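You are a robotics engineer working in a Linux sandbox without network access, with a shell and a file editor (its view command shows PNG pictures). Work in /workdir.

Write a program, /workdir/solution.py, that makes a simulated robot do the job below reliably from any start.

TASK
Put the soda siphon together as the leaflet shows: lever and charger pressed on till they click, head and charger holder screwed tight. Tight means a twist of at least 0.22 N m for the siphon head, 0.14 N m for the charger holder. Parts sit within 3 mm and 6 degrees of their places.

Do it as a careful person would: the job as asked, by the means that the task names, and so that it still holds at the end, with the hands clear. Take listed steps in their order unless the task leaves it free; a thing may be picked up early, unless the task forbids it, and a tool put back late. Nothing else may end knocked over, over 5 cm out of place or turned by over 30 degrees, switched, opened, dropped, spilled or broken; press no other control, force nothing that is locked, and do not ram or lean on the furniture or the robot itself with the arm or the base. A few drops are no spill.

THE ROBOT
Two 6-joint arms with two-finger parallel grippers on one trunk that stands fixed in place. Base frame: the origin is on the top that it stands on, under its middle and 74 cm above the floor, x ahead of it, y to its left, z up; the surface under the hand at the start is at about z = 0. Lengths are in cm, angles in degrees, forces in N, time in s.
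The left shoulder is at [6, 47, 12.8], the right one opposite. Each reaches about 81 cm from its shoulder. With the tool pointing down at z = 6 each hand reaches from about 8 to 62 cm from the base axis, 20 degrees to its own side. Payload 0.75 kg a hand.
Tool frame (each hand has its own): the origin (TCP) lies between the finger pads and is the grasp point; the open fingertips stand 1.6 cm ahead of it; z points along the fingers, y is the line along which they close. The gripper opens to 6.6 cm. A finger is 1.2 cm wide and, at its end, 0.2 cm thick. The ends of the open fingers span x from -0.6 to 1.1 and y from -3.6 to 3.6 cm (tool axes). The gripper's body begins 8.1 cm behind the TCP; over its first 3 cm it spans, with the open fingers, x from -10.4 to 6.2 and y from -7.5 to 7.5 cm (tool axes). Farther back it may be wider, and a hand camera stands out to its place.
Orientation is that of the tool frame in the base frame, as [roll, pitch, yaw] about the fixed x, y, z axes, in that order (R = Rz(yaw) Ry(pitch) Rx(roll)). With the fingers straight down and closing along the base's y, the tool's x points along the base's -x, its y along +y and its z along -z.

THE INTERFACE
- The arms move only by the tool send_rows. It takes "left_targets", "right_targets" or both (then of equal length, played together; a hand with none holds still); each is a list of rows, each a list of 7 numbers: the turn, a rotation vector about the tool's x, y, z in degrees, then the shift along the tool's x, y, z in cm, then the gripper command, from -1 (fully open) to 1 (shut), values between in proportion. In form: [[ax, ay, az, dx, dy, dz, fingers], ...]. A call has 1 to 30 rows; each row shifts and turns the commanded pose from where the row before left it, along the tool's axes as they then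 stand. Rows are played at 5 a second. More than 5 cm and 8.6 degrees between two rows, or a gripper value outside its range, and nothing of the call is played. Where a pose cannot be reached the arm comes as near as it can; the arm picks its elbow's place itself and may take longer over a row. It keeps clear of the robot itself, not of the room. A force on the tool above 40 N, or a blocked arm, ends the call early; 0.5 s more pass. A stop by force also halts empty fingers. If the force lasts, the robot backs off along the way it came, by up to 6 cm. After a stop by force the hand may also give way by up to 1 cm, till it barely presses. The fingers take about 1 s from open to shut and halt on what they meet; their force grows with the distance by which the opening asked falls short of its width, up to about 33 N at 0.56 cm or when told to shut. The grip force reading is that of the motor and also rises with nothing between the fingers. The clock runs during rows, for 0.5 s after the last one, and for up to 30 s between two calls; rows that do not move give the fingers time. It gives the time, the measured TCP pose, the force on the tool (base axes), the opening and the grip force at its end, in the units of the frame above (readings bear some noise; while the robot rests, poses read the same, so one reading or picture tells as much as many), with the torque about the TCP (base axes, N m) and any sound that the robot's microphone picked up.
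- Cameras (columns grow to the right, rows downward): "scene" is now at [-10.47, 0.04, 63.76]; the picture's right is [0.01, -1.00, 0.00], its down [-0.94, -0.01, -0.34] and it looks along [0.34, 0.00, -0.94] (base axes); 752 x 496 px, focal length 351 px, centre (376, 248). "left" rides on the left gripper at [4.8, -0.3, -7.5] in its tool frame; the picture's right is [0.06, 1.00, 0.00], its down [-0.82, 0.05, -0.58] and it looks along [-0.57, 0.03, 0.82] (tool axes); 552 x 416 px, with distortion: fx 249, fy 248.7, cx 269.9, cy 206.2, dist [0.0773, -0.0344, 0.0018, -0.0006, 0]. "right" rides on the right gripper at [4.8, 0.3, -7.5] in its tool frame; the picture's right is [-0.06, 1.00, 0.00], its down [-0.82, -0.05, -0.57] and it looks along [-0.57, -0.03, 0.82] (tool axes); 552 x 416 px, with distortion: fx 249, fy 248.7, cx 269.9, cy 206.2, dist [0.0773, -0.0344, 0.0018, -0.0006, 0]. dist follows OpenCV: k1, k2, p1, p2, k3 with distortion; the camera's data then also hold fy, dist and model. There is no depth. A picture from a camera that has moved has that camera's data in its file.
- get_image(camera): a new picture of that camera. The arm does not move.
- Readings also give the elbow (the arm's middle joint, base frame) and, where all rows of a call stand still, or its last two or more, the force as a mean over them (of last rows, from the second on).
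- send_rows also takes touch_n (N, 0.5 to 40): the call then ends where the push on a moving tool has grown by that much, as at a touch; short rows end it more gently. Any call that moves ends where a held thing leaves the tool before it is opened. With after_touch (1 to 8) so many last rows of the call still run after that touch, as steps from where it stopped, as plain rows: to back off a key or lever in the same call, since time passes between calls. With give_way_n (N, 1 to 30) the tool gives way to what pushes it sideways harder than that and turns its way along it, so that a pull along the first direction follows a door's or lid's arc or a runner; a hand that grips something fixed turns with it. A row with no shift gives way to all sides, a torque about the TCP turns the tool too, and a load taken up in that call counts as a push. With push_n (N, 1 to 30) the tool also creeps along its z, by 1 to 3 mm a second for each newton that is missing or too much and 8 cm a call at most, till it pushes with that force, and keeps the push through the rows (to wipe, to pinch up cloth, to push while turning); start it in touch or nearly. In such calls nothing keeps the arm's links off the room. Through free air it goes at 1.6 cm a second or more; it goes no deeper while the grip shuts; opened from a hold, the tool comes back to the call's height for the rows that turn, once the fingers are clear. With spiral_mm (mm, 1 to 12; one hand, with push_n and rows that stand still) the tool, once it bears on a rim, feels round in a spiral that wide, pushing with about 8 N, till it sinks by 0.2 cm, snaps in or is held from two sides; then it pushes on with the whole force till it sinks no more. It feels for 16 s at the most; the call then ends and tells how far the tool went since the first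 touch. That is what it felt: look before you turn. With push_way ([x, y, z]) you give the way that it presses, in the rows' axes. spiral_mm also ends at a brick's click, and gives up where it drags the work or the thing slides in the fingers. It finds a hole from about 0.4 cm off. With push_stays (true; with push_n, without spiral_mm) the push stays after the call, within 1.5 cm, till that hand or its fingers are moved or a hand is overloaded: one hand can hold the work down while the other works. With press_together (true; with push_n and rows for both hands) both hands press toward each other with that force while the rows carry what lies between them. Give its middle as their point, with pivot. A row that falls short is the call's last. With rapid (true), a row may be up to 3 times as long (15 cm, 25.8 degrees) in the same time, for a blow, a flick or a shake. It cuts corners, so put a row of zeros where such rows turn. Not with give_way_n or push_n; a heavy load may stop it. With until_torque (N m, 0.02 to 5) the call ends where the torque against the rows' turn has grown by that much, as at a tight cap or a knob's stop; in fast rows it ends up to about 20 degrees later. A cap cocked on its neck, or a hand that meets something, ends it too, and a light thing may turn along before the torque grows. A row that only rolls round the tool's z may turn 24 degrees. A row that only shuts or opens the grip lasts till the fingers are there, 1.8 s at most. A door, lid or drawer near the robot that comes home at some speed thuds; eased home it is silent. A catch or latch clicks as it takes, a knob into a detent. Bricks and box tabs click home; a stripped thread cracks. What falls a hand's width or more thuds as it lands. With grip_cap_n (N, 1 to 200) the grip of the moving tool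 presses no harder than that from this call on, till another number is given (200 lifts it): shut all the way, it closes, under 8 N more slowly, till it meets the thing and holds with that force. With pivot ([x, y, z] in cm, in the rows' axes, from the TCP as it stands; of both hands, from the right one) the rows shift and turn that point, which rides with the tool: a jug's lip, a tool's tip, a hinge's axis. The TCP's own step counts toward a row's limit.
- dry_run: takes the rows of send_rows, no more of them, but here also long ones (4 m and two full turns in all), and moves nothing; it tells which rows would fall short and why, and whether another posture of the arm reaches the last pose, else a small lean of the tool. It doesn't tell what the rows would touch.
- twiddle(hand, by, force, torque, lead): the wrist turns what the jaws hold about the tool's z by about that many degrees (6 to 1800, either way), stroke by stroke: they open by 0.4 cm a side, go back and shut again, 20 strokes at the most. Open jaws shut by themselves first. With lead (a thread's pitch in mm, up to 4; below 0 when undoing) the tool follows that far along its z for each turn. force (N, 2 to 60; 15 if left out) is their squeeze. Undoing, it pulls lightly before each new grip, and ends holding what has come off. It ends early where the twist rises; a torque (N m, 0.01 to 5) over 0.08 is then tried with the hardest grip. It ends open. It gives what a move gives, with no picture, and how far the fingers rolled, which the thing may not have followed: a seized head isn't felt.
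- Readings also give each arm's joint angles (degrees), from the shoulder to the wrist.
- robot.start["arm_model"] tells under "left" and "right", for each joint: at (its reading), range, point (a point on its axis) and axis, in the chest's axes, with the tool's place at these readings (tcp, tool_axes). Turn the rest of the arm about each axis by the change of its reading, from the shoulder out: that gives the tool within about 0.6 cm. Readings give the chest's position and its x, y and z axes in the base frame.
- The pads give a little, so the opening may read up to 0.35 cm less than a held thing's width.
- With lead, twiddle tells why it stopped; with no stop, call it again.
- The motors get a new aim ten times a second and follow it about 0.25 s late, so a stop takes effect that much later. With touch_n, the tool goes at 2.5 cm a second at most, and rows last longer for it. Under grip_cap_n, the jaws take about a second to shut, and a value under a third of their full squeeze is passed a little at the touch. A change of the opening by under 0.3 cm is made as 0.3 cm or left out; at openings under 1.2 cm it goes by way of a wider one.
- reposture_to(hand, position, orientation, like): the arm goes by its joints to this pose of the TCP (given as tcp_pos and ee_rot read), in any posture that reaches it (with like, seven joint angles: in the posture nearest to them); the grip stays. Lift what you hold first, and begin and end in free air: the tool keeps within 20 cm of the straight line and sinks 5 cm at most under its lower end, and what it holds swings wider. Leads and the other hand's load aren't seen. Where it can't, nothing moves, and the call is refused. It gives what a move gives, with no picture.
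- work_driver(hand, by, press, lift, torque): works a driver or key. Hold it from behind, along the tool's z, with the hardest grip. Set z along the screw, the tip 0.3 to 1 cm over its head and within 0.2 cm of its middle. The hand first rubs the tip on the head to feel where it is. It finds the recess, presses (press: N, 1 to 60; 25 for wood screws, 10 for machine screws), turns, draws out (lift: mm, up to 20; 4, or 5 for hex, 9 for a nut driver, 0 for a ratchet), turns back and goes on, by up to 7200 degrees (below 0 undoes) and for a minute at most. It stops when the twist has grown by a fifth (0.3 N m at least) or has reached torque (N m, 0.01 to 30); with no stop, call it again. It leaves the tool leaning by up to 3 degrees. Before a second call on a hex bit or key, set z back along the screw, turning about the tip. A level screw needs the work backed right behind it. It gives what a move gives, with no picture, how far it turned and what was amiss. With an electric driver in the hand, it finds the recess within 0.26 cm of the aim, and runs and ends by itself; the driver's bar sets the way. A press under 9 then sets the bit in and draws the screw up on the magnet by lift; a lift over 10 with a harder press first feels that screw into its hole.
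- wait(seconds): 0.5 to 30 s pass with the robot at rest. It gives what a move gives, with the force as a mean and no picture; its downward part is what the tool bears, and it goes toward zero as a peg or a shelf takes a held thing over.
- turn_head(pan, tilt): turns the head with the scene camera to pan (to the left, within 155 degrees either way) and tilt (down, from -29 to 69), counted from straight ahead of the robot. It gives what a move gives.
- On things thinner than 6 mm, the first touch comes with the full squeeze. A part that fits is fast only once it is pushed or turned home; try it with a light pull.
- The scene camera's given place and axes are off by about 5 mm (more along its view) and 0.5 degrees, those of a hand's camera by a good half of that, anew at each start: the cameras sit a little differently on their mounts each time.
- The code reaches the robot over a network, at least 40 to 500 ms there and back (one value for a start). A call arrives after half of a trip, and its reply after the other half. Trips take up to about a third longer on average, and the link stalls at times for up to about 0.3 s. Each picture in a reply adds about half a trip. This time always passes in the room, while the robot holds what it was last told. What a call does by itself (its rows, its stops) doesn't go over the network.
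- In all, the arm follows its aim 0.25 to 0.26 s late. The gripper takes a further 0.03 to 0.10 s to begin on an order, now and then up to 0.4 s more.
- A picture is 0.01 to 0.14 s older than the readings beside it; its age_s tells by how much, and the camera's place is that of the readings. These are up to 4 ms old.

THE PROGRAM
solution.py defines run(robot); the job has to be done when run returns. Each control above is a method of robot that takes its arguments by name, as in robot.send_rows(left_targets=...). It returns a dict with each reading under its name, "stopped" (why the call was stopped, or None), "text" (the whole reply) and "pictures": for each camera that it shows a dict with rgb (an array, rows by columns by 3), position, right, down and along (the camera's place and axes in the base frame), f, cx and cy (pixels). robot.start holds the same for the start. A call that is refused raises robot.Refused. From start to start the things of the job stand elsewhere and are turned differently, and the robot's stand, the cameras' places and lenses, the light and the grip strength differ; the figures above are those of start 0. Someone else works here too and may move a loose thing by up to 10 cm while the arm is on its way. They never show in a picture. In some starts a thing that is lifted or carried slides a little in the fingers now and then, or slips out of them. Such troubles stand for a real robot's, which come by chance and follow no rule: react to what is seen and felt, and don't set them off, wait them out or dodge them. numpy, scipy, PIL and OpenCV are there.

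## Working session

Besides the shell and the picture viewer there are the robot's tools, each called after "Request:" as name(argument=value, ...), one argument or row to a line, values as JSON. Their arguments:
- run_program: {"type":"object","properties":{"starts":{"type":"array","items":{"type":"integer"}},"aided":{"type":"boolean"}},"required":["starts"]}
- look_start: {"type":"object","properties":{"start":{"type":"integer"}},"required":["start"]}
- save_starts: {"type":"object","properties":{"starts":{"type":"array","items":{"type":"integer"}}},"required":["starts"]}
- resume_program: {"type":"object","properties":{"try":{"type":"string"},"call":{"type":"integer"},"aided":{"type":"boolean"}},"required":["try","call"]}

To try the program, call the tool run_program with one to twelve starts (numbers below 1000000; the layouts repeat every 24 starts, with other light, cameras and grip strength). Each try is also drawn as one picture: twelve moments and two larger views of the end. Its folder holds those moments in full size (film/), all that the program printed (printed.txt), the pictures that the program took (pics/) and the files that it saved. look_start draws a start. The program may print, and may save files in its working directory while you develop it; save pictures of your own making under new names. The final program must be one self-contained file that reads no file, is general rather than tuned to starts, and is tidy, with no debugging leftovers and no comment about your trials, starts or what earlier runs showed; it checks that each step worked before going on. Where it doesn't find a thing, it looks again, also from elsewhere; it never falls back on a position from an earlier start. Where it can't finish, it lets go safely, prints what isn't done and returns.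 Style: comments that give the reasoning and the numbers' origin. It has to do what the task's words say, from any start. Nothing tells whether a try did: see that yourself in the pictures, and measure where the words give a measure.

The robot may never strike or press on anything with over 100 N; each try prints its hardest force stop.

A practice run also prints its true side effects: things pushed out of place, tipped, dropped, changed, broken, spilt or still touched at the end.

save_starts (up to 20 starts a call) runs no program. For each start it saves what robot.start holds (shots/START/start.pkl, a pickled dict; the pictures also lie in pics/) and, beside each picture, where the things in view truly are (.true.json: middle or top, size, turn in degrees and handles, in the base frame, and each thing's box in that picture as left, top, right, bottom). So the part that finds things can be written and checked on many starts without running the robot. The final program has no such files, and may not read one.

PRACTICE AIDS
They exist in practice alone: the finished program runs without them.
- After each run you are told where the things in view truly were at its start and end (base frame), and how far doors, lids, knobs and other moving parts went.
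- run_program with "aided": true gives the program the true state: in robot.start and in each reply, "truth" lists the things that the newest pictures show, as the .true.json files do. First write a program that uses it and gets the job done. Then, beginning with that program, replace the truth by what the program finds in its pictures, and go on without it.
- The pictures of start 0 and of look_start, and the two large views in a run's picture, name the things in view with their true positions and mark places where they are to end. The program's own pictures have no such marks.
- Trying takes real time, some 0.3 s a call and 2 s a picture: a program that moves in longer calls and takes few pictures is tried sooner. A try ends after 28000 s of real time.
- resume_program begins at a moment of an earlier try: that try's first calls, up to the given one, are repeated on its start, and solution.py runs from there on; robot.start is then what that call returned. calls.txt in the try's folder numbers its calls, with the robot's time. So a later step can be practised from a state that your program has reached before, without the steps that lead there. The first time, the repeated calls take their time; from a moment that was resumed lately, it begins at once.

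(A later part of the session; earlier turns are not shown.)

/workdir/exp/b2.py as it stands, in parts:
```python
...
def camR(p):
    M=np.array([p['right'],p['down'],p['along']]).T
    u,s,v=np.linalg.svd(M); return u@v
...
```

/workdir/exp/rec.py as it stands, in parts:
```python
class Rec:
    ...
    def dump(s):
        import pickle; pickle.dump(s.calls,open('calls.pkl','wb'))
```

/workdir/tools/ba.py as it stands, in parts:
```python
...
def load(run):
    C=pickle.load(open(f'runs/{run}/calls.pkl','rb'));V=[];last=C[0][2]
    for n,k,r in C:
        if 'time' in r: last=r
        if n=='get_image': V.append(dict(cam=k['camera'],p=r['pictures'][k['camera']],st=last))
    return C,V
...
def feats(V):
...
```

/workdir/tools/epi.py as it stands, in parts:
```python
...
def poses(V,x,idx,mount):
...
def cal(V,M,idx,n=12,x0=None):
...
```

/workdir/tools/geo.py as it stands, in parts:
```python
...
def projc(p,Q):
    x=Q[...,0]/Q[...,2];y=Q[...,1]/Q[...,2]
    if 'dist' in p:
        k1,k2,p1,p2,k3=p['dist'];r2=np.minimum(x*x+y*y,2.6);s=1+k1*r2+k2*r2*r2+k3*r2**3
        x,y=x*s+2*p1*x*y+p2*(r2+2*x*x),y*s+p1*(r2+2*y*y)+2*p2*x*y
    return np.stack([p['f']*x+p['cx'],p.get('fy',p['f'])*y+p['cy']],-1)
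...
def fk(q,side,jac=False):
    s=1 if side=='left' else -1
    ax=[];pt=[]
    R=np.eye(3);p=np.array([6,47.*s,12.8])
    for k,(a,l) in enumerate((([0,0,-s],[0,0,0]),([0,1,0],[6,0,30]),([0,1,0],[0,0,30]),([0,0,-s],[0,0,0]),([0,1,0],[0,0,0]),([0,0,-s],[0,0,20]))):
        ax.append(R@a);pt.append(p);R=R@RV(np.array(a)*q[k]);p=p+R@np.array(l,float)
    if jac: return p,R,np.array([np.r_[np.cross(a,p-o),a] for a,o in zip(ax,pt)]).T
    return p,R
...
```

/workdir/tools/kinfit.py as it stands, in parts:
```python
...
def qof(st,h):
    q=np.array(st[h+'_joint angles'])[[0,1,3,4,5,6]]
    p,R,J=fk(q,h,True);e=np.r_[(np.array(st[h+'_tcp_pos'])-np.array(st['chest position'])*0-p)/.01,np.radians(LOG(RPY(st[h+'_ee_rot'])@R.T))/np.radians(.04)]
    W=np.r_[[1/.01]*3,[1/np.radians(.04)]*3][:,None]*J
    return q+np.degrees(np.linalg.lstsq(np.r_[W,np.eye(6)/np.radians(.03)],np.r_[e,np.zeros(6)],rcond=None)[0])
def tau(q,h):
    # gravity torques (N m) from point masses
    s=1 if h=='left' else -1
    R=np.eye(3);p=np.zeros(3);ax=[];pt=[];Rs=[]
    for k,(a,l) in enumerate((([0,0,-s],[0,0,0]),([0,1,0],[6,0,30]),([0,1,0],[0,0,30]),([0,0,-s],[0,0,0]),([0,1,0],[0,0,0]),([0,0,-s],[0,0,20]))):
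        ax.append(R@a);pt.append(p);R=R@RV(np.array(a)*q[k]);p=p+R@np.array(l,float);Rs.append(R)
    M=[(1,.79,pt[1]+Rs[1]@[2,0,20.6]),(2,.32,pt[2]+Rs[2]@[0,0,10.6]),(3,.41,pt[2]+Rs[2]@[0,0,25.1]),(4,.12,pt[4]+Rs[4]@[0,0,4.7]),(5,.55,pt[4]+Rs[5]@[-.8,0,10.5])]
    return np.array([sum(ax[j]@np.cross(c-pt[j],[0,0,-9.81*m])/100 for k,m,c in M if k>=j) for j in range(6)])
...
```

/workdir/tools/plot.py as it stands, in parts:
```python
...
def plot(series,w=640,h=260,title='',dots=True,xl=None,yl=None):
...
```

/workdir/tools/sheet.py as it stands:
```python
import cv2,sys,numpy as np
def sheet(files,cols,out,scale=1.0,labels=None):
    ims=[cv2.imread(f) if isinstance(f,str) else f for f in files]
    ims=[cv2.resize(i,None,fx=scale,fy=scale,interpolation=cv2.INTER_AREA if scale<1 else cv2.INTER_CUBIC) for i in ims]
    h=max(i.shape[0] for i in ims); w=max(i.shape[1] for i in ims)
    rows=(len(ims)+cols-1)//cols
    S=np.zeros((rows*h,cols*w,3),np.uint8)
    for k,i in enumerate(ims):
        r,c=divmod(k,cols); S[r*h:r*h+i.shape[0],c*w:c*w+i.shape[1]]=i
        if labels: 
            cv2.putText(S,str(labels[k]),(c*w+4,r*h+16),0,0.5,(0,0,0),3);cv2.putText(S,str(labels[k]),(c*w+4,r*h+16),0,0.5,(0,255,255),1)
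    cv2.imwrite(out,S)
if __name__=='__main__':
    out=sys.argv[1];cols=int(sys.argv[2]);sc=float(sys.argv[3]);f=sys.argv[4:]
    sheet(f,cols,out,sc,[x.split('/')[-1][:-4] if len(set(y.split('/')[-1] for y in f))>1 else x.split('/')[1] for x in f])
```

```bash
cd /workdir; cat > tools/idp.py <<'E'
import sys,pickle
sys.path.insert(0,'tools')
from geo import *
from plot import plot
from sheet import sheet
ims=[]
O=[pickle.load(open(f'runs/{r}/id.pkl','rb')) for r in sys.argv[1:]]
for j in range(6):
    S=[]
    for o in O:
        for n in(0,1):
            r=[x for x in o if x[0]==n and x[1] in('ramp','init')];S.append((np.array([x[3][j] for x in r]),np.array([x[4][j] for x in r])))
    ims.append(plot(S,500,330,f'j{j+1} measured vs cmd'))
sheet(ims,3,'view/a.png')
for x in O[0]:
    if x[1]!='ramp' and x[0]==0: print(x[1],x[2],x[3],'lag',x[3]-x[4],'F',np.array(x[6]),np.array(x[7]))
E
python3 tools/idp.py 009_start3 009_start11 | tr -s ' '
```

```text
init 9.1 [0. 0. 0. 0. 0. 0.] lag [ 0.22 0.09 -1.1 0.06 0.07 0.02] F [ -3.9 -17.2 -7. ] [ 0.01 -0.06 0.02]
step 50.1 [ 2.1 3. -2.1 3. 2.1 3. ] lag [ 0.07 -0.15 -0.47 0.26 -0.02 0.18] F [ -3.1 -18.2 -8.7] [ 0.29 -0.14 0.02]
wait 51.4 [ 2.1 3. -2.1 3. 2.1 3. ] lag [ 0.06 -0.28 -0.23 0.13 -0.19 0.06] F [ -3. -12.6 -5.1] [ 0.15 -0.16 0.03]
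wait 53.2 [ 2.1 3. -2.1 3. 2.1 3. ] lag [ 0.05 -0.27 -0.2 0.13 -0.23 0.04] F [ -3.1 -12.4 -4.4] [ 0.18 -0.1 0. ]
wait 55.9 [ 2.1 3. -2.1 3. 2.1 3. ] lag [ 0.03 -0.27 -0.19 0.16 -0.15 0.02] F [-2.8 -9.3 -2.9] [ 0.14 -0.11 0. ]
wait 60.7 [ 2.1 3. -2.1 3. 2.1 3. ] lag [-0.02 -0.4 0.01 0.15 -0.21 -0.03] F [-1.4 -7.1 -2. ] [ 0.06 -0.08 0.01]
step 61.9 [-2.1 -3. 2.1 -3. -2.1 -3. ] lag [-0.21 -2.37 0.17 -0.3 -0.16 -0.3 ] F [ 5.1 18.4 6. ] [-0.25 0.15 -0.07]
wait 63.1 [-2.1 -3. 2.1 -3. -2.1 -3. ] lag [-0.13 -2.27 0.01 -0.21 -0.11 -0.12] F [ 4.1 17.4 5.2] [-0.24 0.14 -0.07]
wait 64.8 [-2.1 -3. 2.1 -3. -2.1 -3. ] lag [-0.11 -2.23 -0.02 -0.21 -0.12 -0.1 ] F [ 3.8 15.4 4.4] [-0.21 0.13 -0.01]
wait 67.6 [-2.1 -3. 2.1 -3. -2.1 -3. ] lag [-0.16 -2.12 -0.12 -0.09 -0.06 -0.25] F [ 3.8 12.6 2.7] [-0.21 0.11 -0.04]
wait 72.4 [-2.1 -3. 2.1 -3. -2.1 -3. ] lag [-0.09 -1.97 -0.24 -0.16 0.03 -0.19] F [ 2.2 11. 1.5] [-0.15 0.13 -0.04]
step 73.5 [0. 0. 0. 0. 0. 0.] lag [ 0.29 -0.01 -0.67 0.08 -0.16 0.09] F [ -5. -17.4 -8.2] [ 0.27 -0.17 0.03]
wait 74.8 [0. 0. 0. 0. 0. 0.] lag [ 0.22 -0.07 -0.57 0.08 -0.21 0.12] F [ -3.7 -16.2 -8. ] [ 0.31 -0.15 0.02]
wait 76.5 [0. 0. 0. 0. 0. 0.] lag [ 0.21 -0.16 -0.35 0.08 -0.34 0.11] F [ -3.7 -15. -6.2] [ 0.26 -0.12 0.03]
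wait 79.3 [0. 0. 0. 0. 0. 0.] lag [ 0.18 -0.17 -0.28 0.11 -0.31 0.09] F [ -2.3 -12. -5.5] [ 0.19 -0.11 0.03]
wait 84.0 [0. 0. 0. 0. 0. 0.] lag [ 0.19 -0.27 -0.1 0.01 -0.36 0.09] F [-2.7 -8.9 -3.6] [ 0.15 -0.12 0.04]
pulse 85.4 [0. 0. 0. 0. 0. 0.] lag [-0.13 -0.51 -0.14 -0.04 -0.27 -0.23] F [0.1 2.8 4.5] [-0.26 0.17 0. ]
pulse 86.8 [0. 0. 0. 0. 0. 0.] lag [ 0.14 -0.5 -0.5 0.11 0.24 0.15] F [0.9 2.4 1.8] [ 0.02 -0.1 0.03]
pulse 88.1 [0. 0. 0. 0. 0. 0.] lag [-0.24 -1.08 -0.11 -0.01 -0.36 -0.23] F [0.3 2.4 1.6] [-0.34 0.13 -0.02]
pulse 89.4 [0. 0. 0. 0. 0. 0.] lag [ 0.1 -1. -0.4 0.15 0.02 0.11] F [-0.9 -6.3 -3.6] [ 0.32 -0.17 0.05]
pulse 90.7 [0. 0. 0. 0. 0. 0.] lag [-0.1 -1.35 -0. -0.11 -0.58 -0.1 ] F [-0.4 -0.6 -1.6] [-0.14 0.13 -0.05]
pulse 92.1 [0. 0. 0. 0. 0. 0.] lag [ 0.01 -0.84 -0.83 0.3 0.46 0.02] F [ 3.9 12.7 5.7] [ 0.01 -0.11 0.03]
pulse 93.5 [0. 0. 0. 0. 0. 0.] lag [-0.13 -1.84 -0.35 -0.06 0.04 -0.02] F [ 4.3 18.3 6.3] [-0.29 0.15 -0.05]
pulse 94.8 [0. 0. 0. 0. 0. 0.] lag [ 0.01 -0.55 -0.71 0.35 0.24 0.23] F [ -4.6 -15.7 -8.1] [ 0.3 -0.16 0.03]
j0 96.2 [2.5 0. 0. 0. 0. 0. ] lag [ 0.16 -0.55 -0.43 0.18 0.1 -0.04] F [ -1.9 -11.8 -5.4] [ 0.04 -0.07 0.02]
j0 97.5 [0. 0. 0. 0. 0. 0.] lag [-0.11 -0.6 -0.35 0.18 0.08 -0.01] F [-0.5 -1.1 2.5] [-0.35 0. -0.02]
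j0 98.9 [-2.5 0. 0. 0. 0. 0. ] lag [-0.04 -0.66 -0.31 0.08 0.12 -0.03] F [ -4.9 -12.1 -4.1] [-0.12 -0.09 0. ]
j0 100.3 [0. 0. 0. 0. 0. 0.] lag [ 0.28 -0.67 -0.23 0.01 0.18 0.18] F [-1.1 -4.8 1.3] [-0.38 0.08 -0.01]
j1 101.6 [0. 2.5 0. 0. 0. 0. ] lag [ 0.23 -0.39 -0.21 0.15 0.16 0.16] F [-1.5 -6.8 0.1] [-0.13 0.15 0.02]
j1 102.9 [0. 0. 0. 0. 0. 0.] lag [ 0.29 -2.49 -0.31 0.06 0.29 0.2 ] F [ 4.7 16. 3.5] [-0.19 0.16 0. ]
j1 104.3 [ 0. -2.5 0. 0. 0. 0. ] lag [ 0.31 -2.86 -0.31 -0.1 0.29 0.2 ] F [ 0.3 4. -5.4] [ 0.06 -0.08 0.03]
j1 105.7 [0. 0. 0. 0. 0. 0.] lag [ 0.2 -0.38 -0.17 -0.03 0.04 0.1 ] F [-2.2 -8.7 -2.5] [ 0.1 -0.14 0.04]
j2 107.0 [0. 0. 2.5 0. 0. 0. ] lag [ 0.16 -0.31 0.24 -0.04 0.09 0.07] F [2.4 2.7 5.3] [ 0.29 -0.03 -0.04]
j2 108.4 [0. 0. 0. 0. 0. 0.] lag [ 0.16 -0.4 -0.78 0.01 0.04 0.07] F [ -4.2 -17.4 -8.3] [0.06 0.06 0.01]
j2 109.8 [ 0. 0. -2.5 0. 0. 0. ] lag [ 0.11 -0.74 0.06 0.07 -0.38 0.01] F [ -4.2 -13.8 -6.6] [ 0.09 -0.07 0. ]
j2 111.2 [0. 0. 0. 0. 0. 0.] lag [ 0.04 -0.75 0.83 -0.08 -0.38 0.04] F [1.8 5.2 4.7] [ 0.31 -0.13 -0.01]
j3 112.5 [0. 0. 0. 2.5 0. 0. ] lag [ 0. -0.72 0.4 0.35 -0.35 -0.01] F [2.7 6.3 6.4] [-0.2 -0.04 0.02]
j3 113.9 [0. 0. 0. 0. 0. 0.] lag [-0.02 -0.78 0.3 -0.01 -0.35 -0.01] F [0.5 2. 2. ] [ 0.07 0.02 -0.05]
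j3 115.3 [ 0. 0. 0. -2.5 0. 0. ] lag [ 0.02 -0.75 0.21 -0.23 -0.27 0.11] F [0.6 6.2 6.5] [-0.26 0.12 -0.06]
j3 116.6 [0. 0. 0. 0. 0. 0.] lag [ 0.07 -0.79 -0.03 0.13 -0.25 0.08] F [2.4 8.2 6.2] [-0.19 -0.03 0.03]
j4 117.9 [0. 0. 0. 0. 2.5 0. ] lag [ 0.02 -0.72 -0.54 -0.01 0.24 0.05] F [0.3 2. 0.4] [ 0.3 -0.12 -0.01]
j4 119.3 [0. 0. 0. 0. 0. 0.] lag [ 0. -0.71 -0.61 0.05 -0.04 0.01] F [1. 3.5 2.8] [-0.28 0.08 0. ]
j4 120.6 [ 0. 0. 0. 0. -2.5 0. ] lag [ 0.02 -0.74 -0.54 0.01 -0.4 0.02] F [-0.3 1.8 2.2] [-0.34 0.08 -0.03]
j4 122.0 [0. 0. 0. 0. 0. 0.] lag [ 0. -0.69 -0.63 0.03 0.28 0.01] F [-0.6 -1.9 -1.7] [ 0.37 -0.03 0. ]
j5 123.3 [0. 0. 0. 0. 0. 2.5] lag [ 0.01 -0.73 -0.57 -0.04 0.17 0.31] F [-1.1 -5.4 -3.7] [ 0.27 -0.18 0.04]
j5 124.8 [0. 0. 0. 0. 0. 0.] lag [ 0. -0.74 -0.53 -0.03 0.03 -0.29] F [-1.8 -9.5 -5.7] [ 0.28 -0.15 -0.05]
j5 126.1 [ 0. 0. 0. 0. 0. -2.5] lag [ 0.05 -0.76 -0.4 -0.09 -0.15 -0.25] F [ -2.7 -12.6 -6.9] [ 0.29 -0.12 -0.01]
j5 127.5 [0. 0. 0. 0. 0. 0.] lag [ 0.04 -0.77 -0.41 0.04 0.15 0.25] F [-0.4 -1.7 -0.1] [ 0.14 -0.14 0.01]
```

View /workdir/view/a.png

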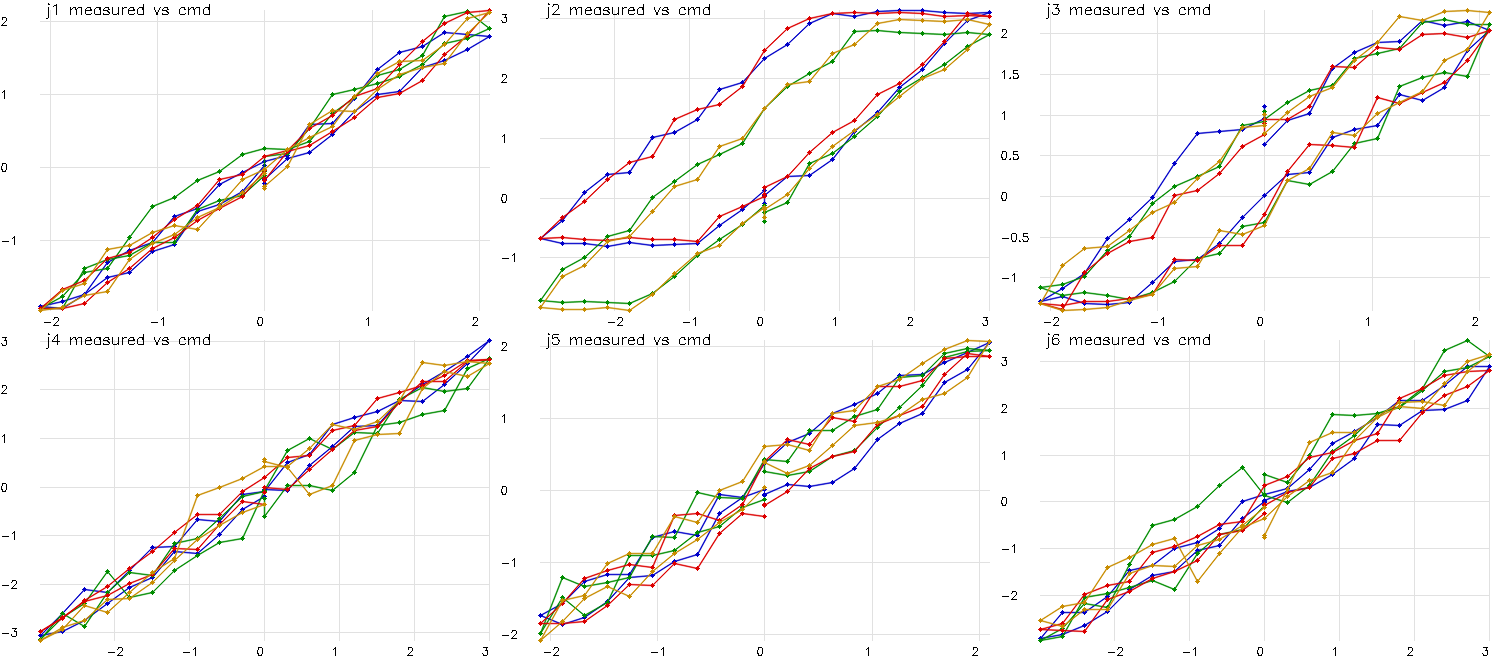

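```bash
cd /workdir; cat > tools/idq.py <<'E'
import sys,pickle
sys.path.insert(0,'tools')
from geo import *
from plot import plot
from sheet import sheet
ims=[]
for r in sys.argv[1:2]:
  o=pickle.load(open(f'runs/{r}/id.pkl','rb'))
  for n in(0,1):
    X=[x for x in o if x[0]==n];L=np.array([x[3]-x[4] for x in X]);W=np.array([np.r_[x[6],x[7]] for x in X])
    A=np.c_[L,np.ones(len(L))];c=np.linalg.lstsq(A,W,rcond=None)[0];print(c.T,'res',(W-A@c).std(0),W.std(0))
    J=fk(X[0][5],'right',True)[2];print(J.T)
    T=W[:,:3]@J[:3]/100;T2=W[:,3:]@J[3:]
    if n==0:
      for j in range(6): ims.append(plot([(L[:,j],(T if j<3 else T2)[:,j],0)],500,300,f'j{j+1}'))
    r=[x for x in X if x[1]=='ramp'];E=np.array([J@np.radians(x[3]-x[4]) for x in r]);k=np.arange(len(r))
    ims.append(plot([(k,E[:,i]) for i in range(3)],500,300,'tcp lag cm'));ims.append(plot([(k,np.degrees(E[:,3+i])) for i in range(3)],500,300,'rot lag'))
    ims.append(plot([(k,np.array([x[6][i] for x in r])) for i in range(3)],500,300,'F'))
sheet(ims,3,'view/a.png')
E
python3 tools/idq.py 009_start3 | tr -s ' '
```

```text
[[ -2.81 -2.63 2.64 -0.16 2.7 -0.48 -1.5 ]
 [-19.2 -10.15 8.83 -5.72 7.63 0.9 -6.33]
 [-11.95 -1.53 8.05 -4.17 6.16 0.75 1.24]
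 [ 0.45 0.11 -0.01 0.15 0.06 0.08 0.08]
 [ -0.22 -0.06 0.01 -0.16 -0.01 -0.08 -0.05]
 [ 0.09 0. -0.01 0.08 -0.01 -0. -0.01]] res [1.5 5.13 3.04 0.18 0.08 0.02] [ 3.43 13.79 5.75 0.25 0.13 0.03]
[[-41. 11. 0. 0. 0. 1. ]
 [ 2.38 8.89 -42.45 -0.97 0.26 0. ]
 [ -4.85 -18.09 -29.97 -0.97 0.26 0. ]
 [-19.3 5.18 0. 0.26 0.96 0.04]
 [ -5.18 -19.32 -0. -0.97 0.26 0. ]
 [ -0. 0. 0. 0. 0. -1. ]]
[[ 3.91 -5.02 -1.11 3.53 -0.78 1.04 -3.39]
 [ 5.59 -14.34 -1.28 0.21 -2.89 -1.98 -8.75]
 [ 2.36 -5.66 2.76 0.09 -1.09 -0.93 -3.88]
 [ -0.06 0.31 0.31 -0.06 0.49 0.02 0.38]
 [ -0.12 -0.08 -0.07 -0. -0.24 0. -0.11]
 [ 0.05 -0.03 -0.01 0.05 -0.02 0.02 -0.03]] res [1.13 1.57 1.85 0.2 0.09 0.03] [2.58 9.14 5.31 0.25 0.12 0.04]
[[-33. 8. 0. 0. 0. 1. ]
 [ 3.13 10.75 -33.92 -0.96 0.28 0. ]
 [ -4.95 -17.04 -43.84 -0.96 0.28 0. ]
 [-11.81 3.62 1.52 0.28 0.95 -0.12]
 [ -5.82 -13.12 -13.93 -0.95 0.29 0.12]
 [ -0. 0. 0. 0.12 0.7 -0.71]]
```

View /workdir/view/a.png

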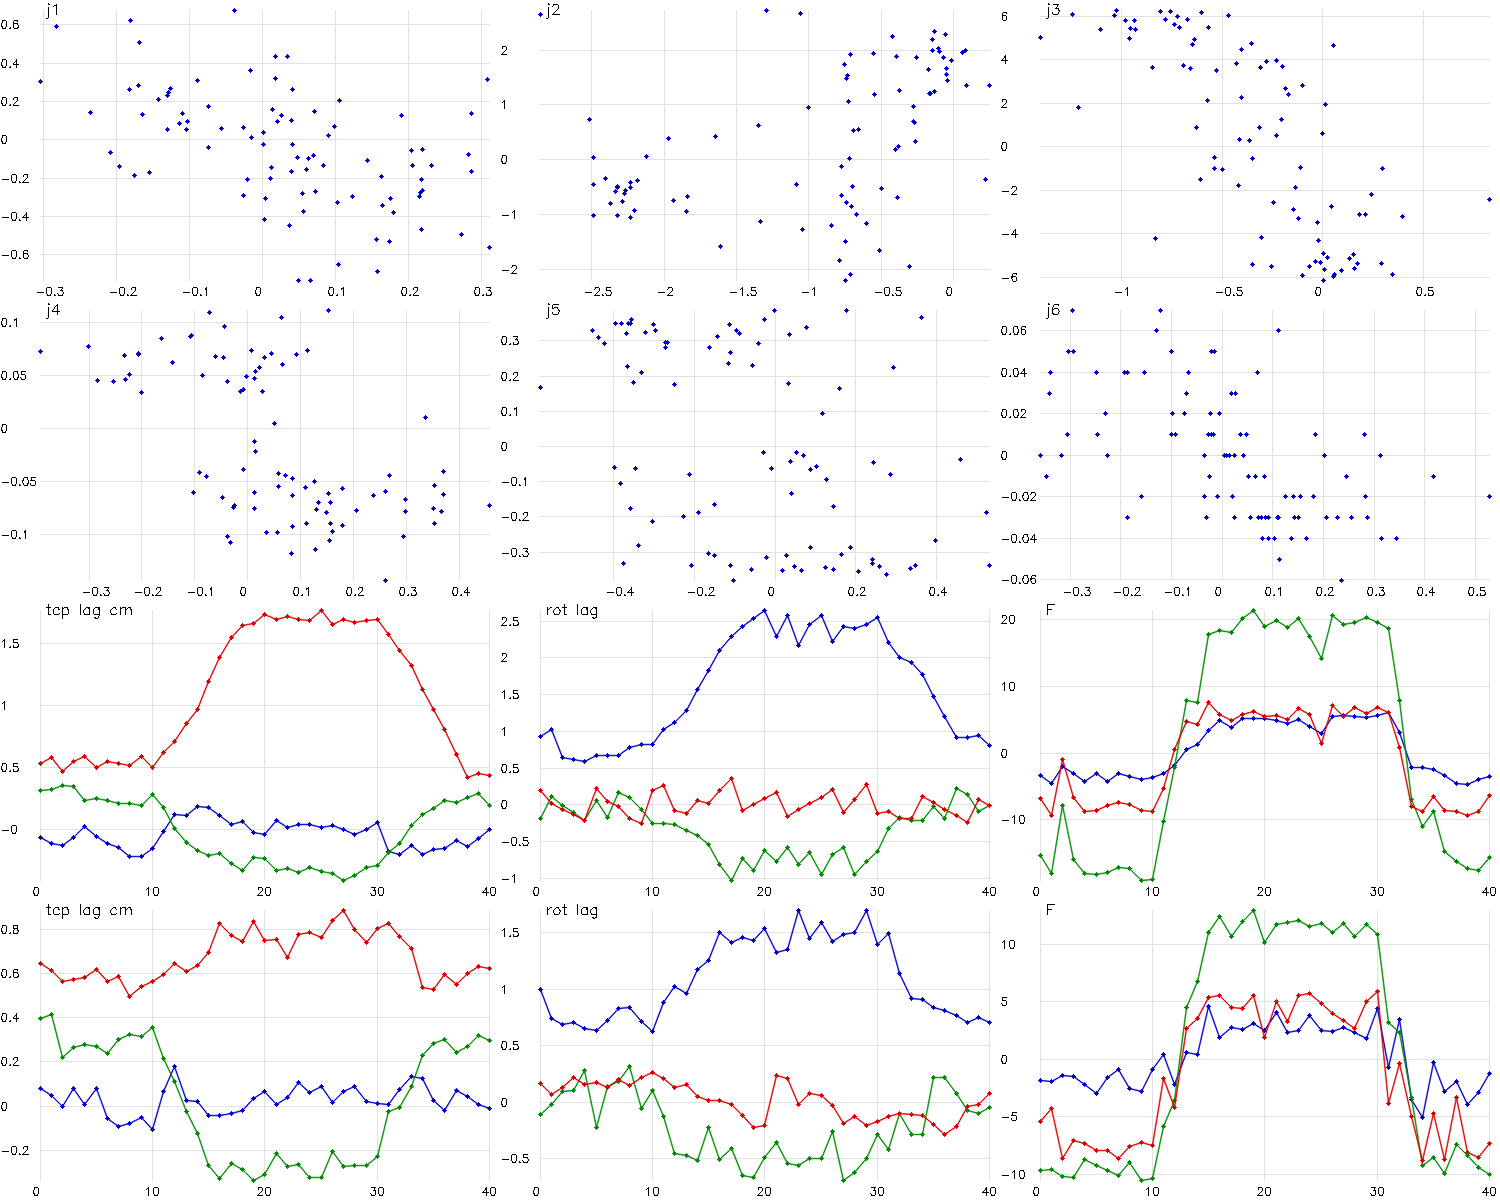

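```bash
cd /workdir; cat > tools/cal5.py <<'E'
import sys,pickle,json
sys.path.insert(0,'tools')
from epi import *
L=pickle.load(open('runs/005_start3/log.pkl','rb'))
V=[dict(name=n,cam=c,p=r['pictures'][c],st=st) for n,c,r,st in L if c!='scene']
print([(i,v['name'],v['cam'][0]) for i,v in enumerate(V)])
feats(V);M={}
for i,a in enumerate(V):
    h=a['cam'];a['q']=qof(a['st'],h);a['tau']=tau(a['q'],h);p,R=fk(a['q'],h);a['mt']=R.T@(a['p']['position']-p);a['mR']=R.T@camR(a['p'])
    for j in range(i):
        b=V[j];S=a['d']@b['d'].T
        m=S.argmax(1);s1=S.max(1);back=S.argmax(0);S[np.arange(len(m)),m]=0;s2=S.max(1)
        ok=(back[m]==np.arange(len(m)))&(np.sqrt(np.maximum(2-2*s1,0))<.78*np.sqrt(2-2*s2))
        M[i,j]=(np.where(ok)[0],m[ok])
x,mount,e,sd=cal(V,M,list(range(len(V))),17);print(x[:17],x[17:],sd,len(e),(abs(e)<1).sum(),sep='\n')
R,t=poses(V,x,range(len(V)),mount)
for v,a,b in zip(V,R,t): v['Rc']=a;v['tc']=b;del v['d']
pickle.dump(V,open('runs/005_start3/cal.pkl','wb'))
for o in json.load(open('shots/3/pics/000_scene.true.json'))['things']: print(o['name'],o['centre'],o['size'],o['yaw'],o['tilt'])
E
python3 tools/cal5.py
```

```text
[(0, 'grip', 'l'), (1, 'grip', 'l'), (2, 'grip', 'l'), (3, 'head', 'r'), (4, 'head', 'r'), (5, 'head', 'r'), (6, 'head', 'r'), (7, 'head', 'r'), (8, 'head', 'r'), (9, 'lever', 'r'), (10, 'lever', 'r'), (11, 'lever', 'r'), (12, 'lever', 'r'), (13, 'holder', 'r'), (14, 'holder', 'r'), (15, 'holder', 'r'), (16, 'holder', 'r'), (17, 'gasket', 'r'), (18, 'gasket', 'r'), (19, 'charger', 'l'), (20, 'charger', 'l'), (21, 'neck', 'l'), (22, 'neck', 'l'), (23, 'dip', 'l'), (24, 'dip', 'l'), (25, 'bottle', 'l'), (26, 'bottle', 'l')]
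[ 1.24 -0.19  1.03 -4.37 -1.4   0.66  0.19 -0.45 -0.02  0.22  0.14  0.05  0.11 -0.1  -0.77 -0.83  0.  ]
[-1.07  0.03  0.31  3.36 -1.16  3.6  -0.11  0.09  0.03  0.   -0.11 -0.22  0.02 -0.04 -0.86 -0.84 -0.01]
[0.13 0.26 0.41 0.09 0.14 0.31 0.09 0.16 0.3  0.07 0.06 0.09 0.02 0.11 0.5  0.26 1.   0.12 0.21 0.33 0.05 0.09 0.32 0.06 0.08 0.3  0.03 0.04 0.09 0.02 0.1  0.36 0.23 1.  ]
3790
1000
soda siphon bottle [32.3, 24.8, 7.7] [6.3, 6.3, 15.4] -67.0 0
neck tube [0.7, 23.1, 2.4] [2.8, 2.6, 4.8] -118.0 0
dip tube [18.6, 24.6, 8.2] [2.8, 2.8, 15.3] -108.0 0
gasket [3.1, -7.2, 0.4] [2.8, 2.6, 0.8] -175.0 0
siphon head [24.2, -15.8, 2.8] [6.6, 7.9, 5.5] -14.0 0
siphon lever [17.5, -28.5, 0.9] [1.6, 6.1, 1.7] 33.0 0
soda charger [12.5, 7.4, 0.9] [1.8, 1.8, 6.5] 38.0 90
charger holder [19.3, -5.6, 1.4] [2.7, 2.7, 7.0] 156.0 90
drying block [18.6, 24.6, 1.5] [19.0, 7.0, 3.0] -108.0 0
```

```bash
cd /workdir; python3 tools/sheet.py view/a.png 4 0.62 $(for s in 1 2 4 5 6 7 8 9 10 12 14 15 16 17 18 19 20 21 22 23; do echo shots/$s/pics/000_scene.png; done); python3 - <<'E'
import json
for s in range(24):
    seen={}
    for c in('scene','left','right'):
        for o in json.load(open(f'/workdir/shots/{s}/pics/000_{c}.true.json'))['things']: seen[(o['name'],tuple(o['centre']))]=o
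    print(s,[(o['centre'][:2],o['yaw']) for o in seen.values() if o['name']=='leaflet'],set(o['name'] for o in seen.values())-{'leaflet','soda siphon bottle','neck tube','dip tube','gasket','siphon head','siphon lever','soda charger','charger holder','drying block'},{tuple(o['size']) for o in seen.values()} if s==0 else len({tuple(o['size']) for o in seen.values()}-S0))
    if s==0:S0={tuple(o['size']) for o in seen.values()}
E
```

```text
0 [([38.7, -4.9], -88.0), ([60.1, 1.0], 90.0)] set() {(2.8, 2.8, 15.3), (1.6, 6.1, 1.7), (19.0, 7.0, 3.0), (6.6, 7.9, 5.5), (42.0, 19.3, 26.5), (2.7, 2.7, 7.0), (1.8, 1.8, 6.5), (2.8, 2.6, 0.8), (2.8, 2.6, 4.8), (6.3, 6.3, 15.4)}
1 [] set() 0
2 [] set() 0
3 [] set() 0
4 [([42.2, 0.8], -88.0), ([65.1, -4.0], 90.0)] set() 0
5 [([38.1, -4.0], -87.0), ([60.1, 1.0], 90.0)] set() 0
6 [([40.8, 4.7], -92.0), ([65.1, 6.0], 90.0)] set() 0
7 [] set() 0
8 [([42.8, 4.8], -94.0), ([65.1, -4.0], 90.0)] set() 0
9 [] set() 0
10 [([42.5, 8.2], -87.0), ([65.1, 6.0], 90.0)] set() 0
11 [([42.8, -2.2], -87.0), ([65.1, -4.0], 90.0)] set() 0
12 [([42.2, -2.5], -90.0), ([65.1, -4.0], 90.0)] set() 0
13 [([42.7, -0.3], -94.0), ([65.1, -4.0], 90.0)] set() 0
14 [([43.9, -11.7], -90.0)] set() 0
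15 [] set() 0
16 [([43.1, 6.3], -89.0), ([65.1, 6.0], 90.0)] set() 0
17 [] set() 0
18 [] set() 0
19 [] set() 0
20 [([38.5, -8.1], -89.0)] set() 0
21 [([42.5, 5.9], -92.0), ([65.1, 6.0], 90.0)] set() 0
22 [([41.3, 2.5], -88.0)] set() 0
23 [([42.9, -4.0], -88.0)] set() 0
```

View /workdir/view/a.png

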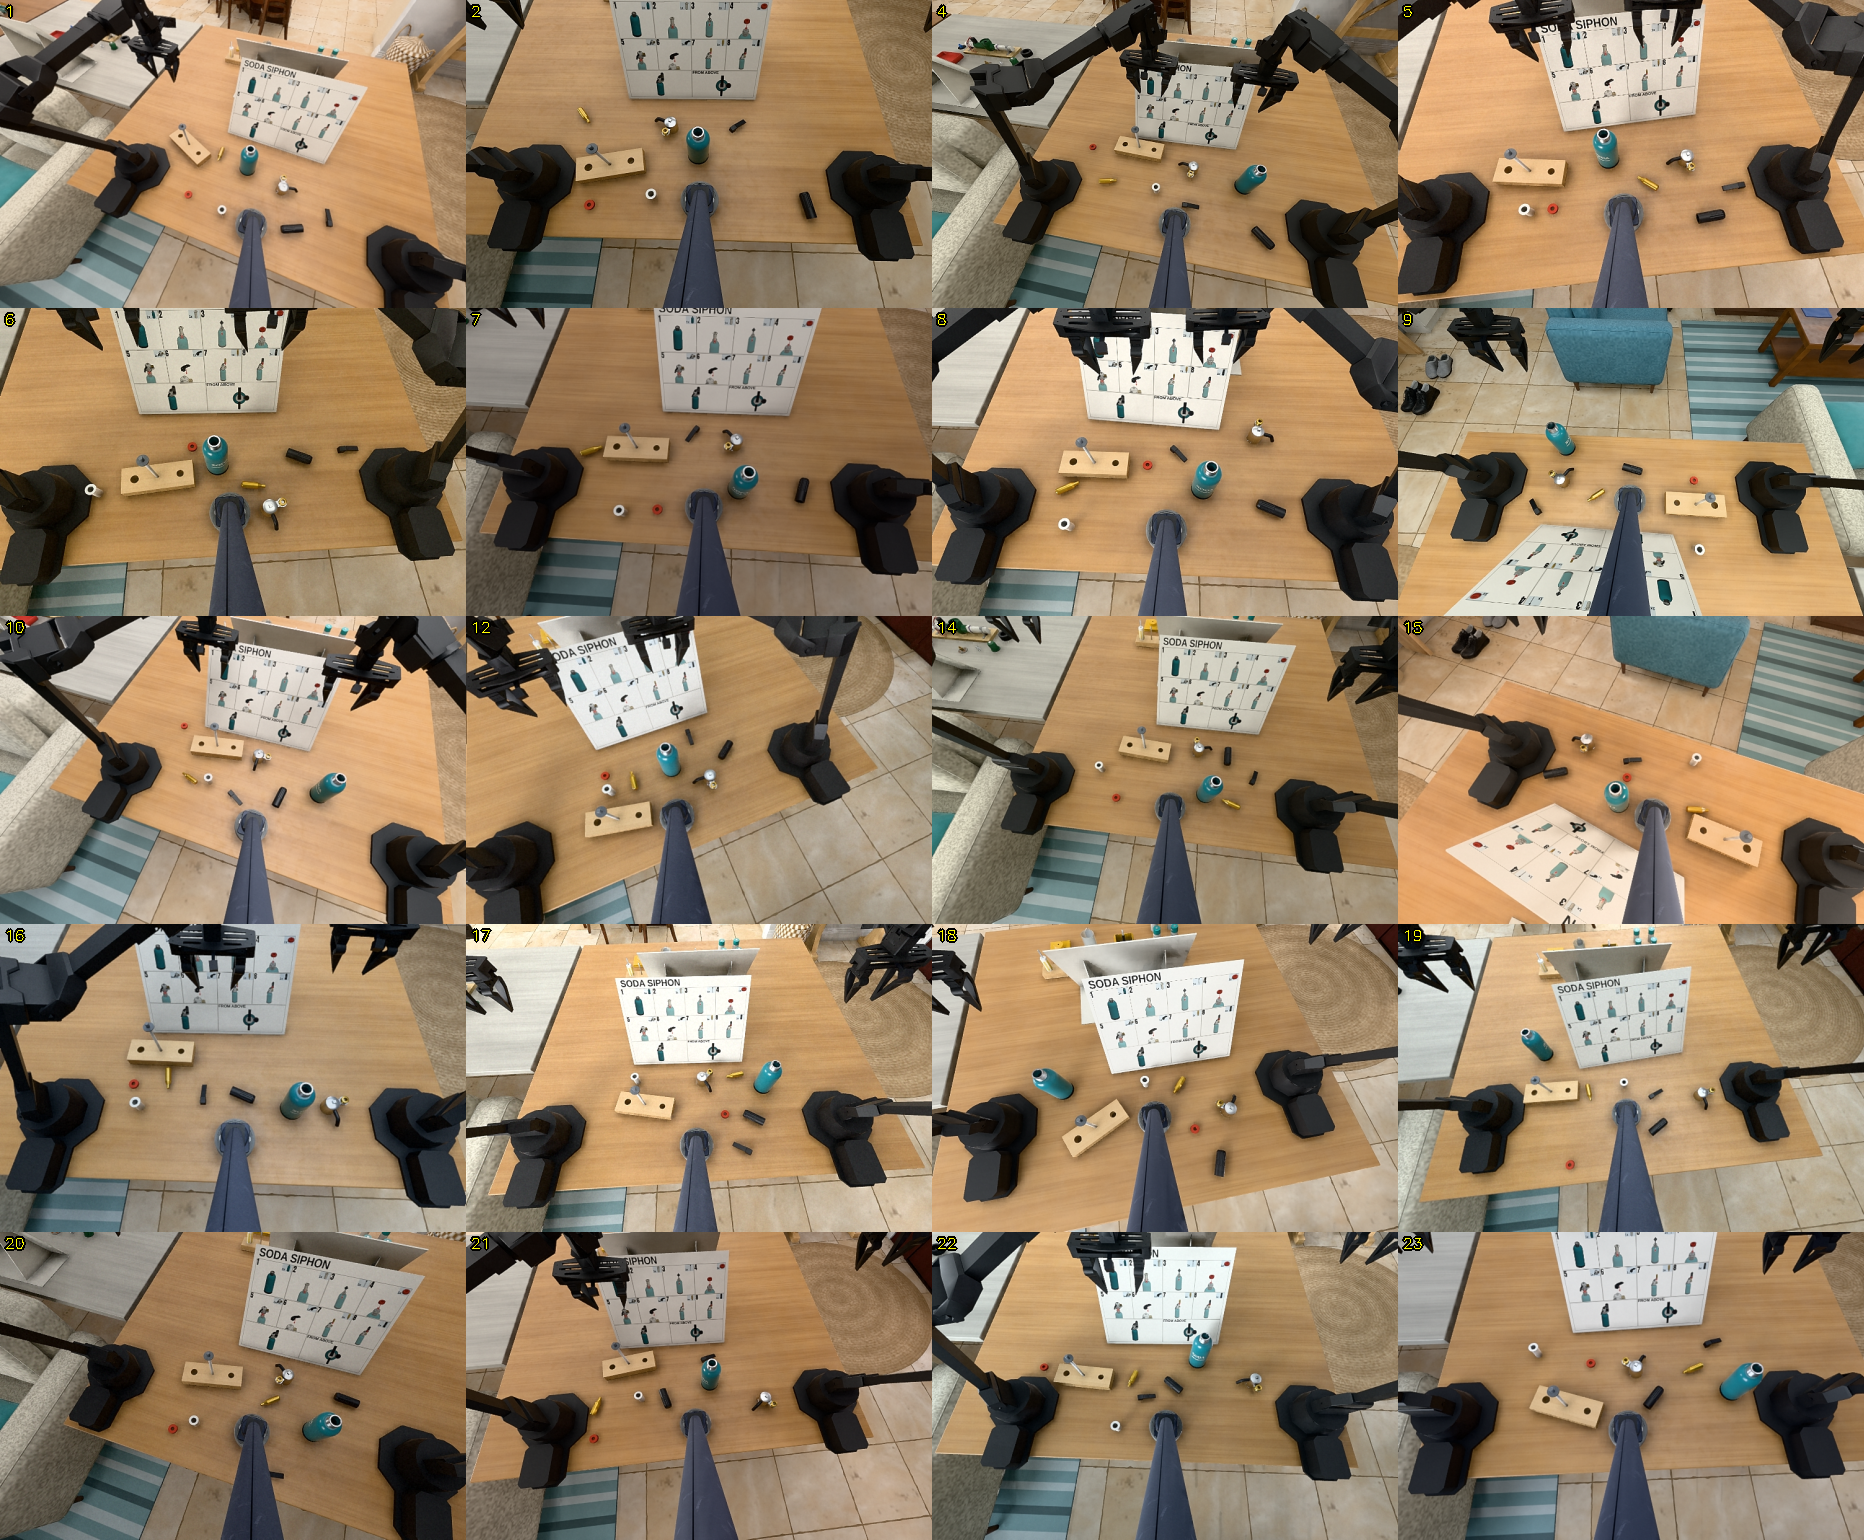

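```bash
mkdir -p /workdir/src; cd /workdir; cat > src/a_geo.py <<'E'
import cv2
import numpy as np
from scipy.spatial.transform import Rotation

# ---------------------------------------------------------------- geometry
# Lengths are in cm and angles in degrees; a pose is a 4 x 4 matrix.

X, Y, Z = np.eye(3)
SIDE = {"left": 1, "right": -1}
OTHER = {"left": "right", "right": "left"}
inv = np.linalg.inv
norm = np.linalg.norm


def unit(v):
    return v / (norm(v, axis=-1, keepdims=True) + 1e-12)


def rot(vector):
    return Rotation.from_rotvec(np.radians(vector)).as_matrix()


def rotvec(R):
    return np.degrees(Rotation.from_matrix(R).as_rotvec())


def pose(p=(0, 0, 0), R=np.eye(3)):
    p, R = np.asarray(p, float), np.asarray(R, float)
    T = np.zeros(np.broadcast_shapes(p.shape[:-1], R.shape[:-2]) + (4, 4))
    T[..., :3, :3], T[..., :3, 3], T[..., 3, 3] = R, p, 1
    return T


def turn(vector):
    return pose(R=rot(vector))


def apply(T, points):
    return points @ np.swapaxes(T[..., :3, :3], -1, -2) + (T[:3, 3] if T.ndim == 2 else T[..., None, :3, 3])


def nudge(T, step):
    """T shifted by step[:3] and turned about its own origin by step[3:], both in the outer axes."""
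    return pose(T[:3, 3] + step[:3], rot(step[3:]) @ T[:3, :3])


def gap(A, B):
    """The step that nudges A onto B."""
    return np.r_[B[:3, 3] - A[:3, 3], rotvec(B[:3, :3] @ A[:3, :3].T)]


def wrap(angle):
    return (angle + 180) % 360 - 180


def heading(v):
    return np.degrees(np.arctan2(v[..., 1], v[..., 0]))


def angle_between(a, b):
    return np.degrees(np.arccos(np.clip((unit(a) * unit(b)).sum(-1), -1, 1)))
E
cat > src/b_shape.py <<'E'


# ---------------------------------------------------------------- shapes

class Shape:
    """A surface made of skins, each a stack of rings with one paint for every band between two rings."""

    def __init__(self, *skins, grain=0.25):
        quads, paints, edges = [], [], []
        for rings, paint in skins:
            after = np.roll(rings, -1, axis=1)
            bands, sides = len(rings) - 1, rings.shape[1]
            face = len(paints) + np.arange(bands * sides).reshape(bands, sides)
            quads += list(np.stack([rings[:-1], after[:-1], after[1:], rings[1:]], 2).reshape(-1, 4, 3))
            paints += list(np.repeat(paint.split() * (bands if " " not in paint else 1), sides))
            edges += zip(rings[1:-1].reshape(-1, 3), after[1:-1].reshape(-1, 3), face[1:].ravel(), face[:-1].ravel())
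            edges += zip(rings[:-1].reshape(-1, 3), rings[1:].reshape(-1, 3),
                         np.roll(face, 1, axis=1).ravel(), face.ravel())
        self.quads, self.paint = np.array(quads), np.array(paints)
        self.normals = unit(np.cross(self.quads[:, 2] - self.quads[:, 0], self.quads[:, 3] - self.quads[:, 1]))
        # Every edge is cut into short pieces; each knows the faces to its left and to its right.
        a, b, left, right = map(np.array, zip(*edges))
        count = np.maximum(1, np.round(norm(b - a, axis=1) / grain)).astype(int)
        which = np.repeat(np.arange(len(a)), count)
        along = np.concatenate([(np.arange(n) + 0.5) / n for n in count])[:, None]
        self.mid = a[which] + along * (b - a)[which]
        self.run = ((b - a) / count[:, None])[which]
        self.left, self.right = left[which], right[which]
        corners = self.quads.reshape(-1, 3)
        self.centre = (corners.min(0) + corners.max(0)) / 2
        self.radius = norm(corners - self.centre, axis=1).max()

    def facing(self, eye):
        return ((eye - self.quads[:, 0]) * self.normals).sum(1) > 0

    def hides(self, eye, points, slack=0.12):
        """Which points lie behind this shape as seen from eye (all in the shape's own frame)."""
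        front = self.facing(eye)
        quads, rays = self.quads[front] - eye, points - eye
        inside = np.ones((len(rays), len(quads)), bool)
        for k in range(4):
            inside &= rays @ np.cross(quads[:, k], quads[:, (k + 1) % 4]).T <= 1e-9
        i, j = np.nonzero(inside)
        normals = self.normals[front][j]
        share = (quads[j, 0] * normals).sum(1) / np.minimum((rays[i] * normals).sum(1), -1e-9)
        hidden = np.zeros(len(rays), bool)
        hidden[i[(share > 0) & ((1 - share) * norm(rays[i], axis=1) > slack)]] = True
        return hidden

    def outline(self, eye):
        """The visible edge pieces: place, run, outward direction, paint inside and paint outside ("" if unknown)."""
        front = self.facing(eye)
        a, b = front[self.left], front[self.right]
        pick = np.nonzero((a != b) | (a & b & (self.paint[self.left] != self.paint[self.right])))[0]
        mid, a, b = self.mid[pick], a[pick], b[pick]
        run = self.run[pick] * np.where(a, 1, -1)[:, None]
        out = unit(np.cross(run, eye - mid))
        inner = self.paint[np.where(a, self.left[pick], self.right[pick])]
        outer = np.where(a & b, self.paint[self.right[pick]], "")
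        seen = ~self.hides(eye, mid + 0.02 * out * (outer == "")[:, None])
        return mid[seen], run[seen], out[seen], inner[seen], outer[seen]


def lathe(profile, paint, at=(0, 0, 0), sides=32):
    """A skin of revolution; the profile (radius, height) runs from the bottom outward, up, and inward."""
    r, z = np.array(profile, float).T[:, :, None]
    a = np.arange(sides) * 2 * np.pi / sides
    r = r * (1 + 0.33 * (np.pi / sides) ** 2)  # the polygon's mean radius is the circle's
    return np.stack([r * np.cos(a), r * np.sin(a), z + 0 * a], -1) + at, paint


def sweep(path, section, paint):
    """A skin with closed ends along a path in the y-z plane; section holds (along x, across) for its corners."""
    path = np.array(path, float)
    ways = unit(np.diff(path, axis=0))
    across = np.cross(unit(np.r_[ways[:1], ways[:-1] + ways[1:], ways[-1:]]), X)
    section = np.array(section, float)
    rings = path[:, None] + section[:, :1] * X + section[:, 1:] * across[:, None]
    return np.r_[rings[:1] * 0 + path[0], rings, rings[:1] * 0 + path[-1]], paint


def oblong(a, b):
    return np.array([(1, -1), (1, 1), (-1, 1), (-1, -1)]) * (a / 2, b / 2)


def box(size, foot, paint):
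    return sweep([foot, np.add(foot, size[2] * Z)], oblong(*size[:2]), paint)
E
cat > tools/shapes0.py <<'E'
import sys,pickle,json
exec(open('src/a_geo.py').read());exec(open('src/b_shape.py').read())
sys.path.insert(0,'tools')
from geo import projc
from sheet import sheet
np.set_printoptions(precision=2,suppress=True,linewidth=200)
def circle(r,n=16): a=np.arange(n)*2*np.pi/n;return r*np.c_[np.cos(a),np.sin(a)]
P={
'bottle':dict(r=3.15,foot=.8,z1=10.8,r2=2.9,z2=11.9,r3=2.2,z3=12.9,rn=1.45,zn=13.5,rb=1.1),
'neck':dict(r=1.,zf=4.6,rf=1.4,rb=.75),
'dip':dict(r=.35,zc=13.2,rc=.7,z0=13.8,z1=14.,rf=1.4,rs=.5),
'gasket':dict(r=1.4,h=.8,rb=.55),
'head':dict(r=2.,h=4.1,r2=1.5,h2=4.45,hd=4.6,s=.9,hs=5.5,x=3.4,rboss=1.2,z0=2.4,z1=3.3,rg=1.05,z2=4.6,rb=.55,w=1.4,sr=.45,sz=3.3,sy1=3.9,sz1=3.3,sy2=5.6,sz2=2.2),
'lever':dict(w=1.6,h=1.3,l=1.6,tw=1.3,tt=.4,y0=.6,z0=1.1,y1=5.3,z1=1.5),
'charger':dict(r=.9,rn=.43,z0=1.1,z1=2.1,z2=5.9,r3=.65,z3=6.35),
'holder':dict(r=1.3,rb=1.07,rr=1.35,z1=2.5,z2=6.5,r3=.9),
}
def build(n,p):
    globals().update(p)
    if n=='bottle': return Shape(lathe([(0,0),(r,0),(r,foot),(r,z1),(r2,z2),(r3,z3),(rn,zn),(rn,15.4),(rb,15.4),(rb,12),(0,12)],'black black teal teal teal teal metal bright dark dark'))
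    if n=='neck': return Shape(lathe([(rb,0),(r,0),(r,zf),(rf,zf),(rf,4.8),(rb,4.8),(rb,0)],'pale pale pale pale white dark'))
    if n=='dip': return Shape(lathe([(0,0),(r,0),(r,zc),(rc,z0),(rf,z0),(rf,z1),(rs,z1),(rs,15.3),(0,15.3)],'pale pale grey grey grey grey dark grey'))
    if n=='gasket': return Shape(lathe([(rb,0),(r,0),(r,h),(rb,h),(rb,0)],'red dark red dark'))
    if n=='head': return Shape(lathe([(0,0),(r,0),(r,h),(r2,h2),(0,hd)],'metal metal bright bright'),box((s,s,hs-4.4),(0,0,4.4),'metal metal bright'),
        lathe([(0,z0),(rboss,z0),(rboss,z1),(rg,z1),(rg,z2),(rb,z2),(rb,z1),(0,z1)],'metal metal bright gold gold2 dark dark',(x,0,0)),box((1.,w,z1-z0-.02),(2.2,0,z0),'metal'),
        sweep([(0,-1.9,sz),(0,-sy1,sz1),(0,-sy2,sz2)],circle(sr),'black'))
    if n=='lever': return Shape(box((w,l,h),(0,0,0),'black black k2'),sweep([(0,y0,z0),(0,y1,z1)],oblong(tw,tt),'black'))
    if n=='charger': return Shape(lathe([(0,0),(rn,0),(rn,z0),(r,z1),(r,z2),(r3,z3),(0,6.5)],'gold'))
    if n=='holder': return Shape(lathe([(0,6),(rb,6),(rb,0),(r,0),(r,z1),(rr,z1+.1),(rr,z2),(r3,7),(0,7)],'dark dark black black black black black black'))
V=pickle.load(open('runs/005_start3/cal.pkl','rb'))
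T0={'bottle':pose([32.3,24.8,0]),'neck':pose([.7,23.1,0]),'dip':pose([18.6,24.6,.6]),'gasket':pose([3.1,-7.2,0]),
'head':pose([24.2,-15.8,0],rot(-14*Z))@pose([-1.3,1.95,0]),'lever':pose([17.5,-28.5,0],rot(33*Z))@pose([0,-2.25,0]),
'charger':pose([12.5,7.4,.9],rot(38*Z)@rot(90*Y))@pose([0,0,-3.25]),'holder':pose([19.3,-5.6,1.35],rot(156*Z)@rot(90*Y))@pose([0,0,-3.5])}
def crop(v,S,T,sz=330,pts=True,gain=1.):
    C=inv(pose(v['tc'],v['Rc']))@T;eye=inv(C)[:3,3];mid,run,out,a,b=S.outline(eye)
    u=projc(v['p'],apply(C,mid));lo=np.maximum(u.min(0),0);hi=np.minimum(u.max(0),[552,416]);c=(lo+hi)/2;s=sz/((hi-lo).max()+24)
    A=np.array([[s,0,sz/2-s*c[0]],[0,s,sz/2-s*c[1]]]);im=cv2.warpAffine(v['p']['rgb'][...,::-1],A,(sz,sz),flags=cv2.INTER_CUBIC)
    im=(255*(im/255)**(1/gain)).astype(np.uint8)
    if pts:
      for q,k in zip(u@A[:,:2].T+A[:,2],b): cv2.circle(im,tuple((q*16).astype(int)),14,(0,255,0) if k=='' else (255,0,255),-1,cv2.LINE_AA,4)
    return im
if __name__=='__main__':
    ims=[crop(v,build(v['name'],P[v['name']]),T0[v['name']]) for v in V if v['name']!='grip']
    sheet(ims,6,'view/a.png')
E
python3 tools/shapes0.py
```

```text
(no output)
```

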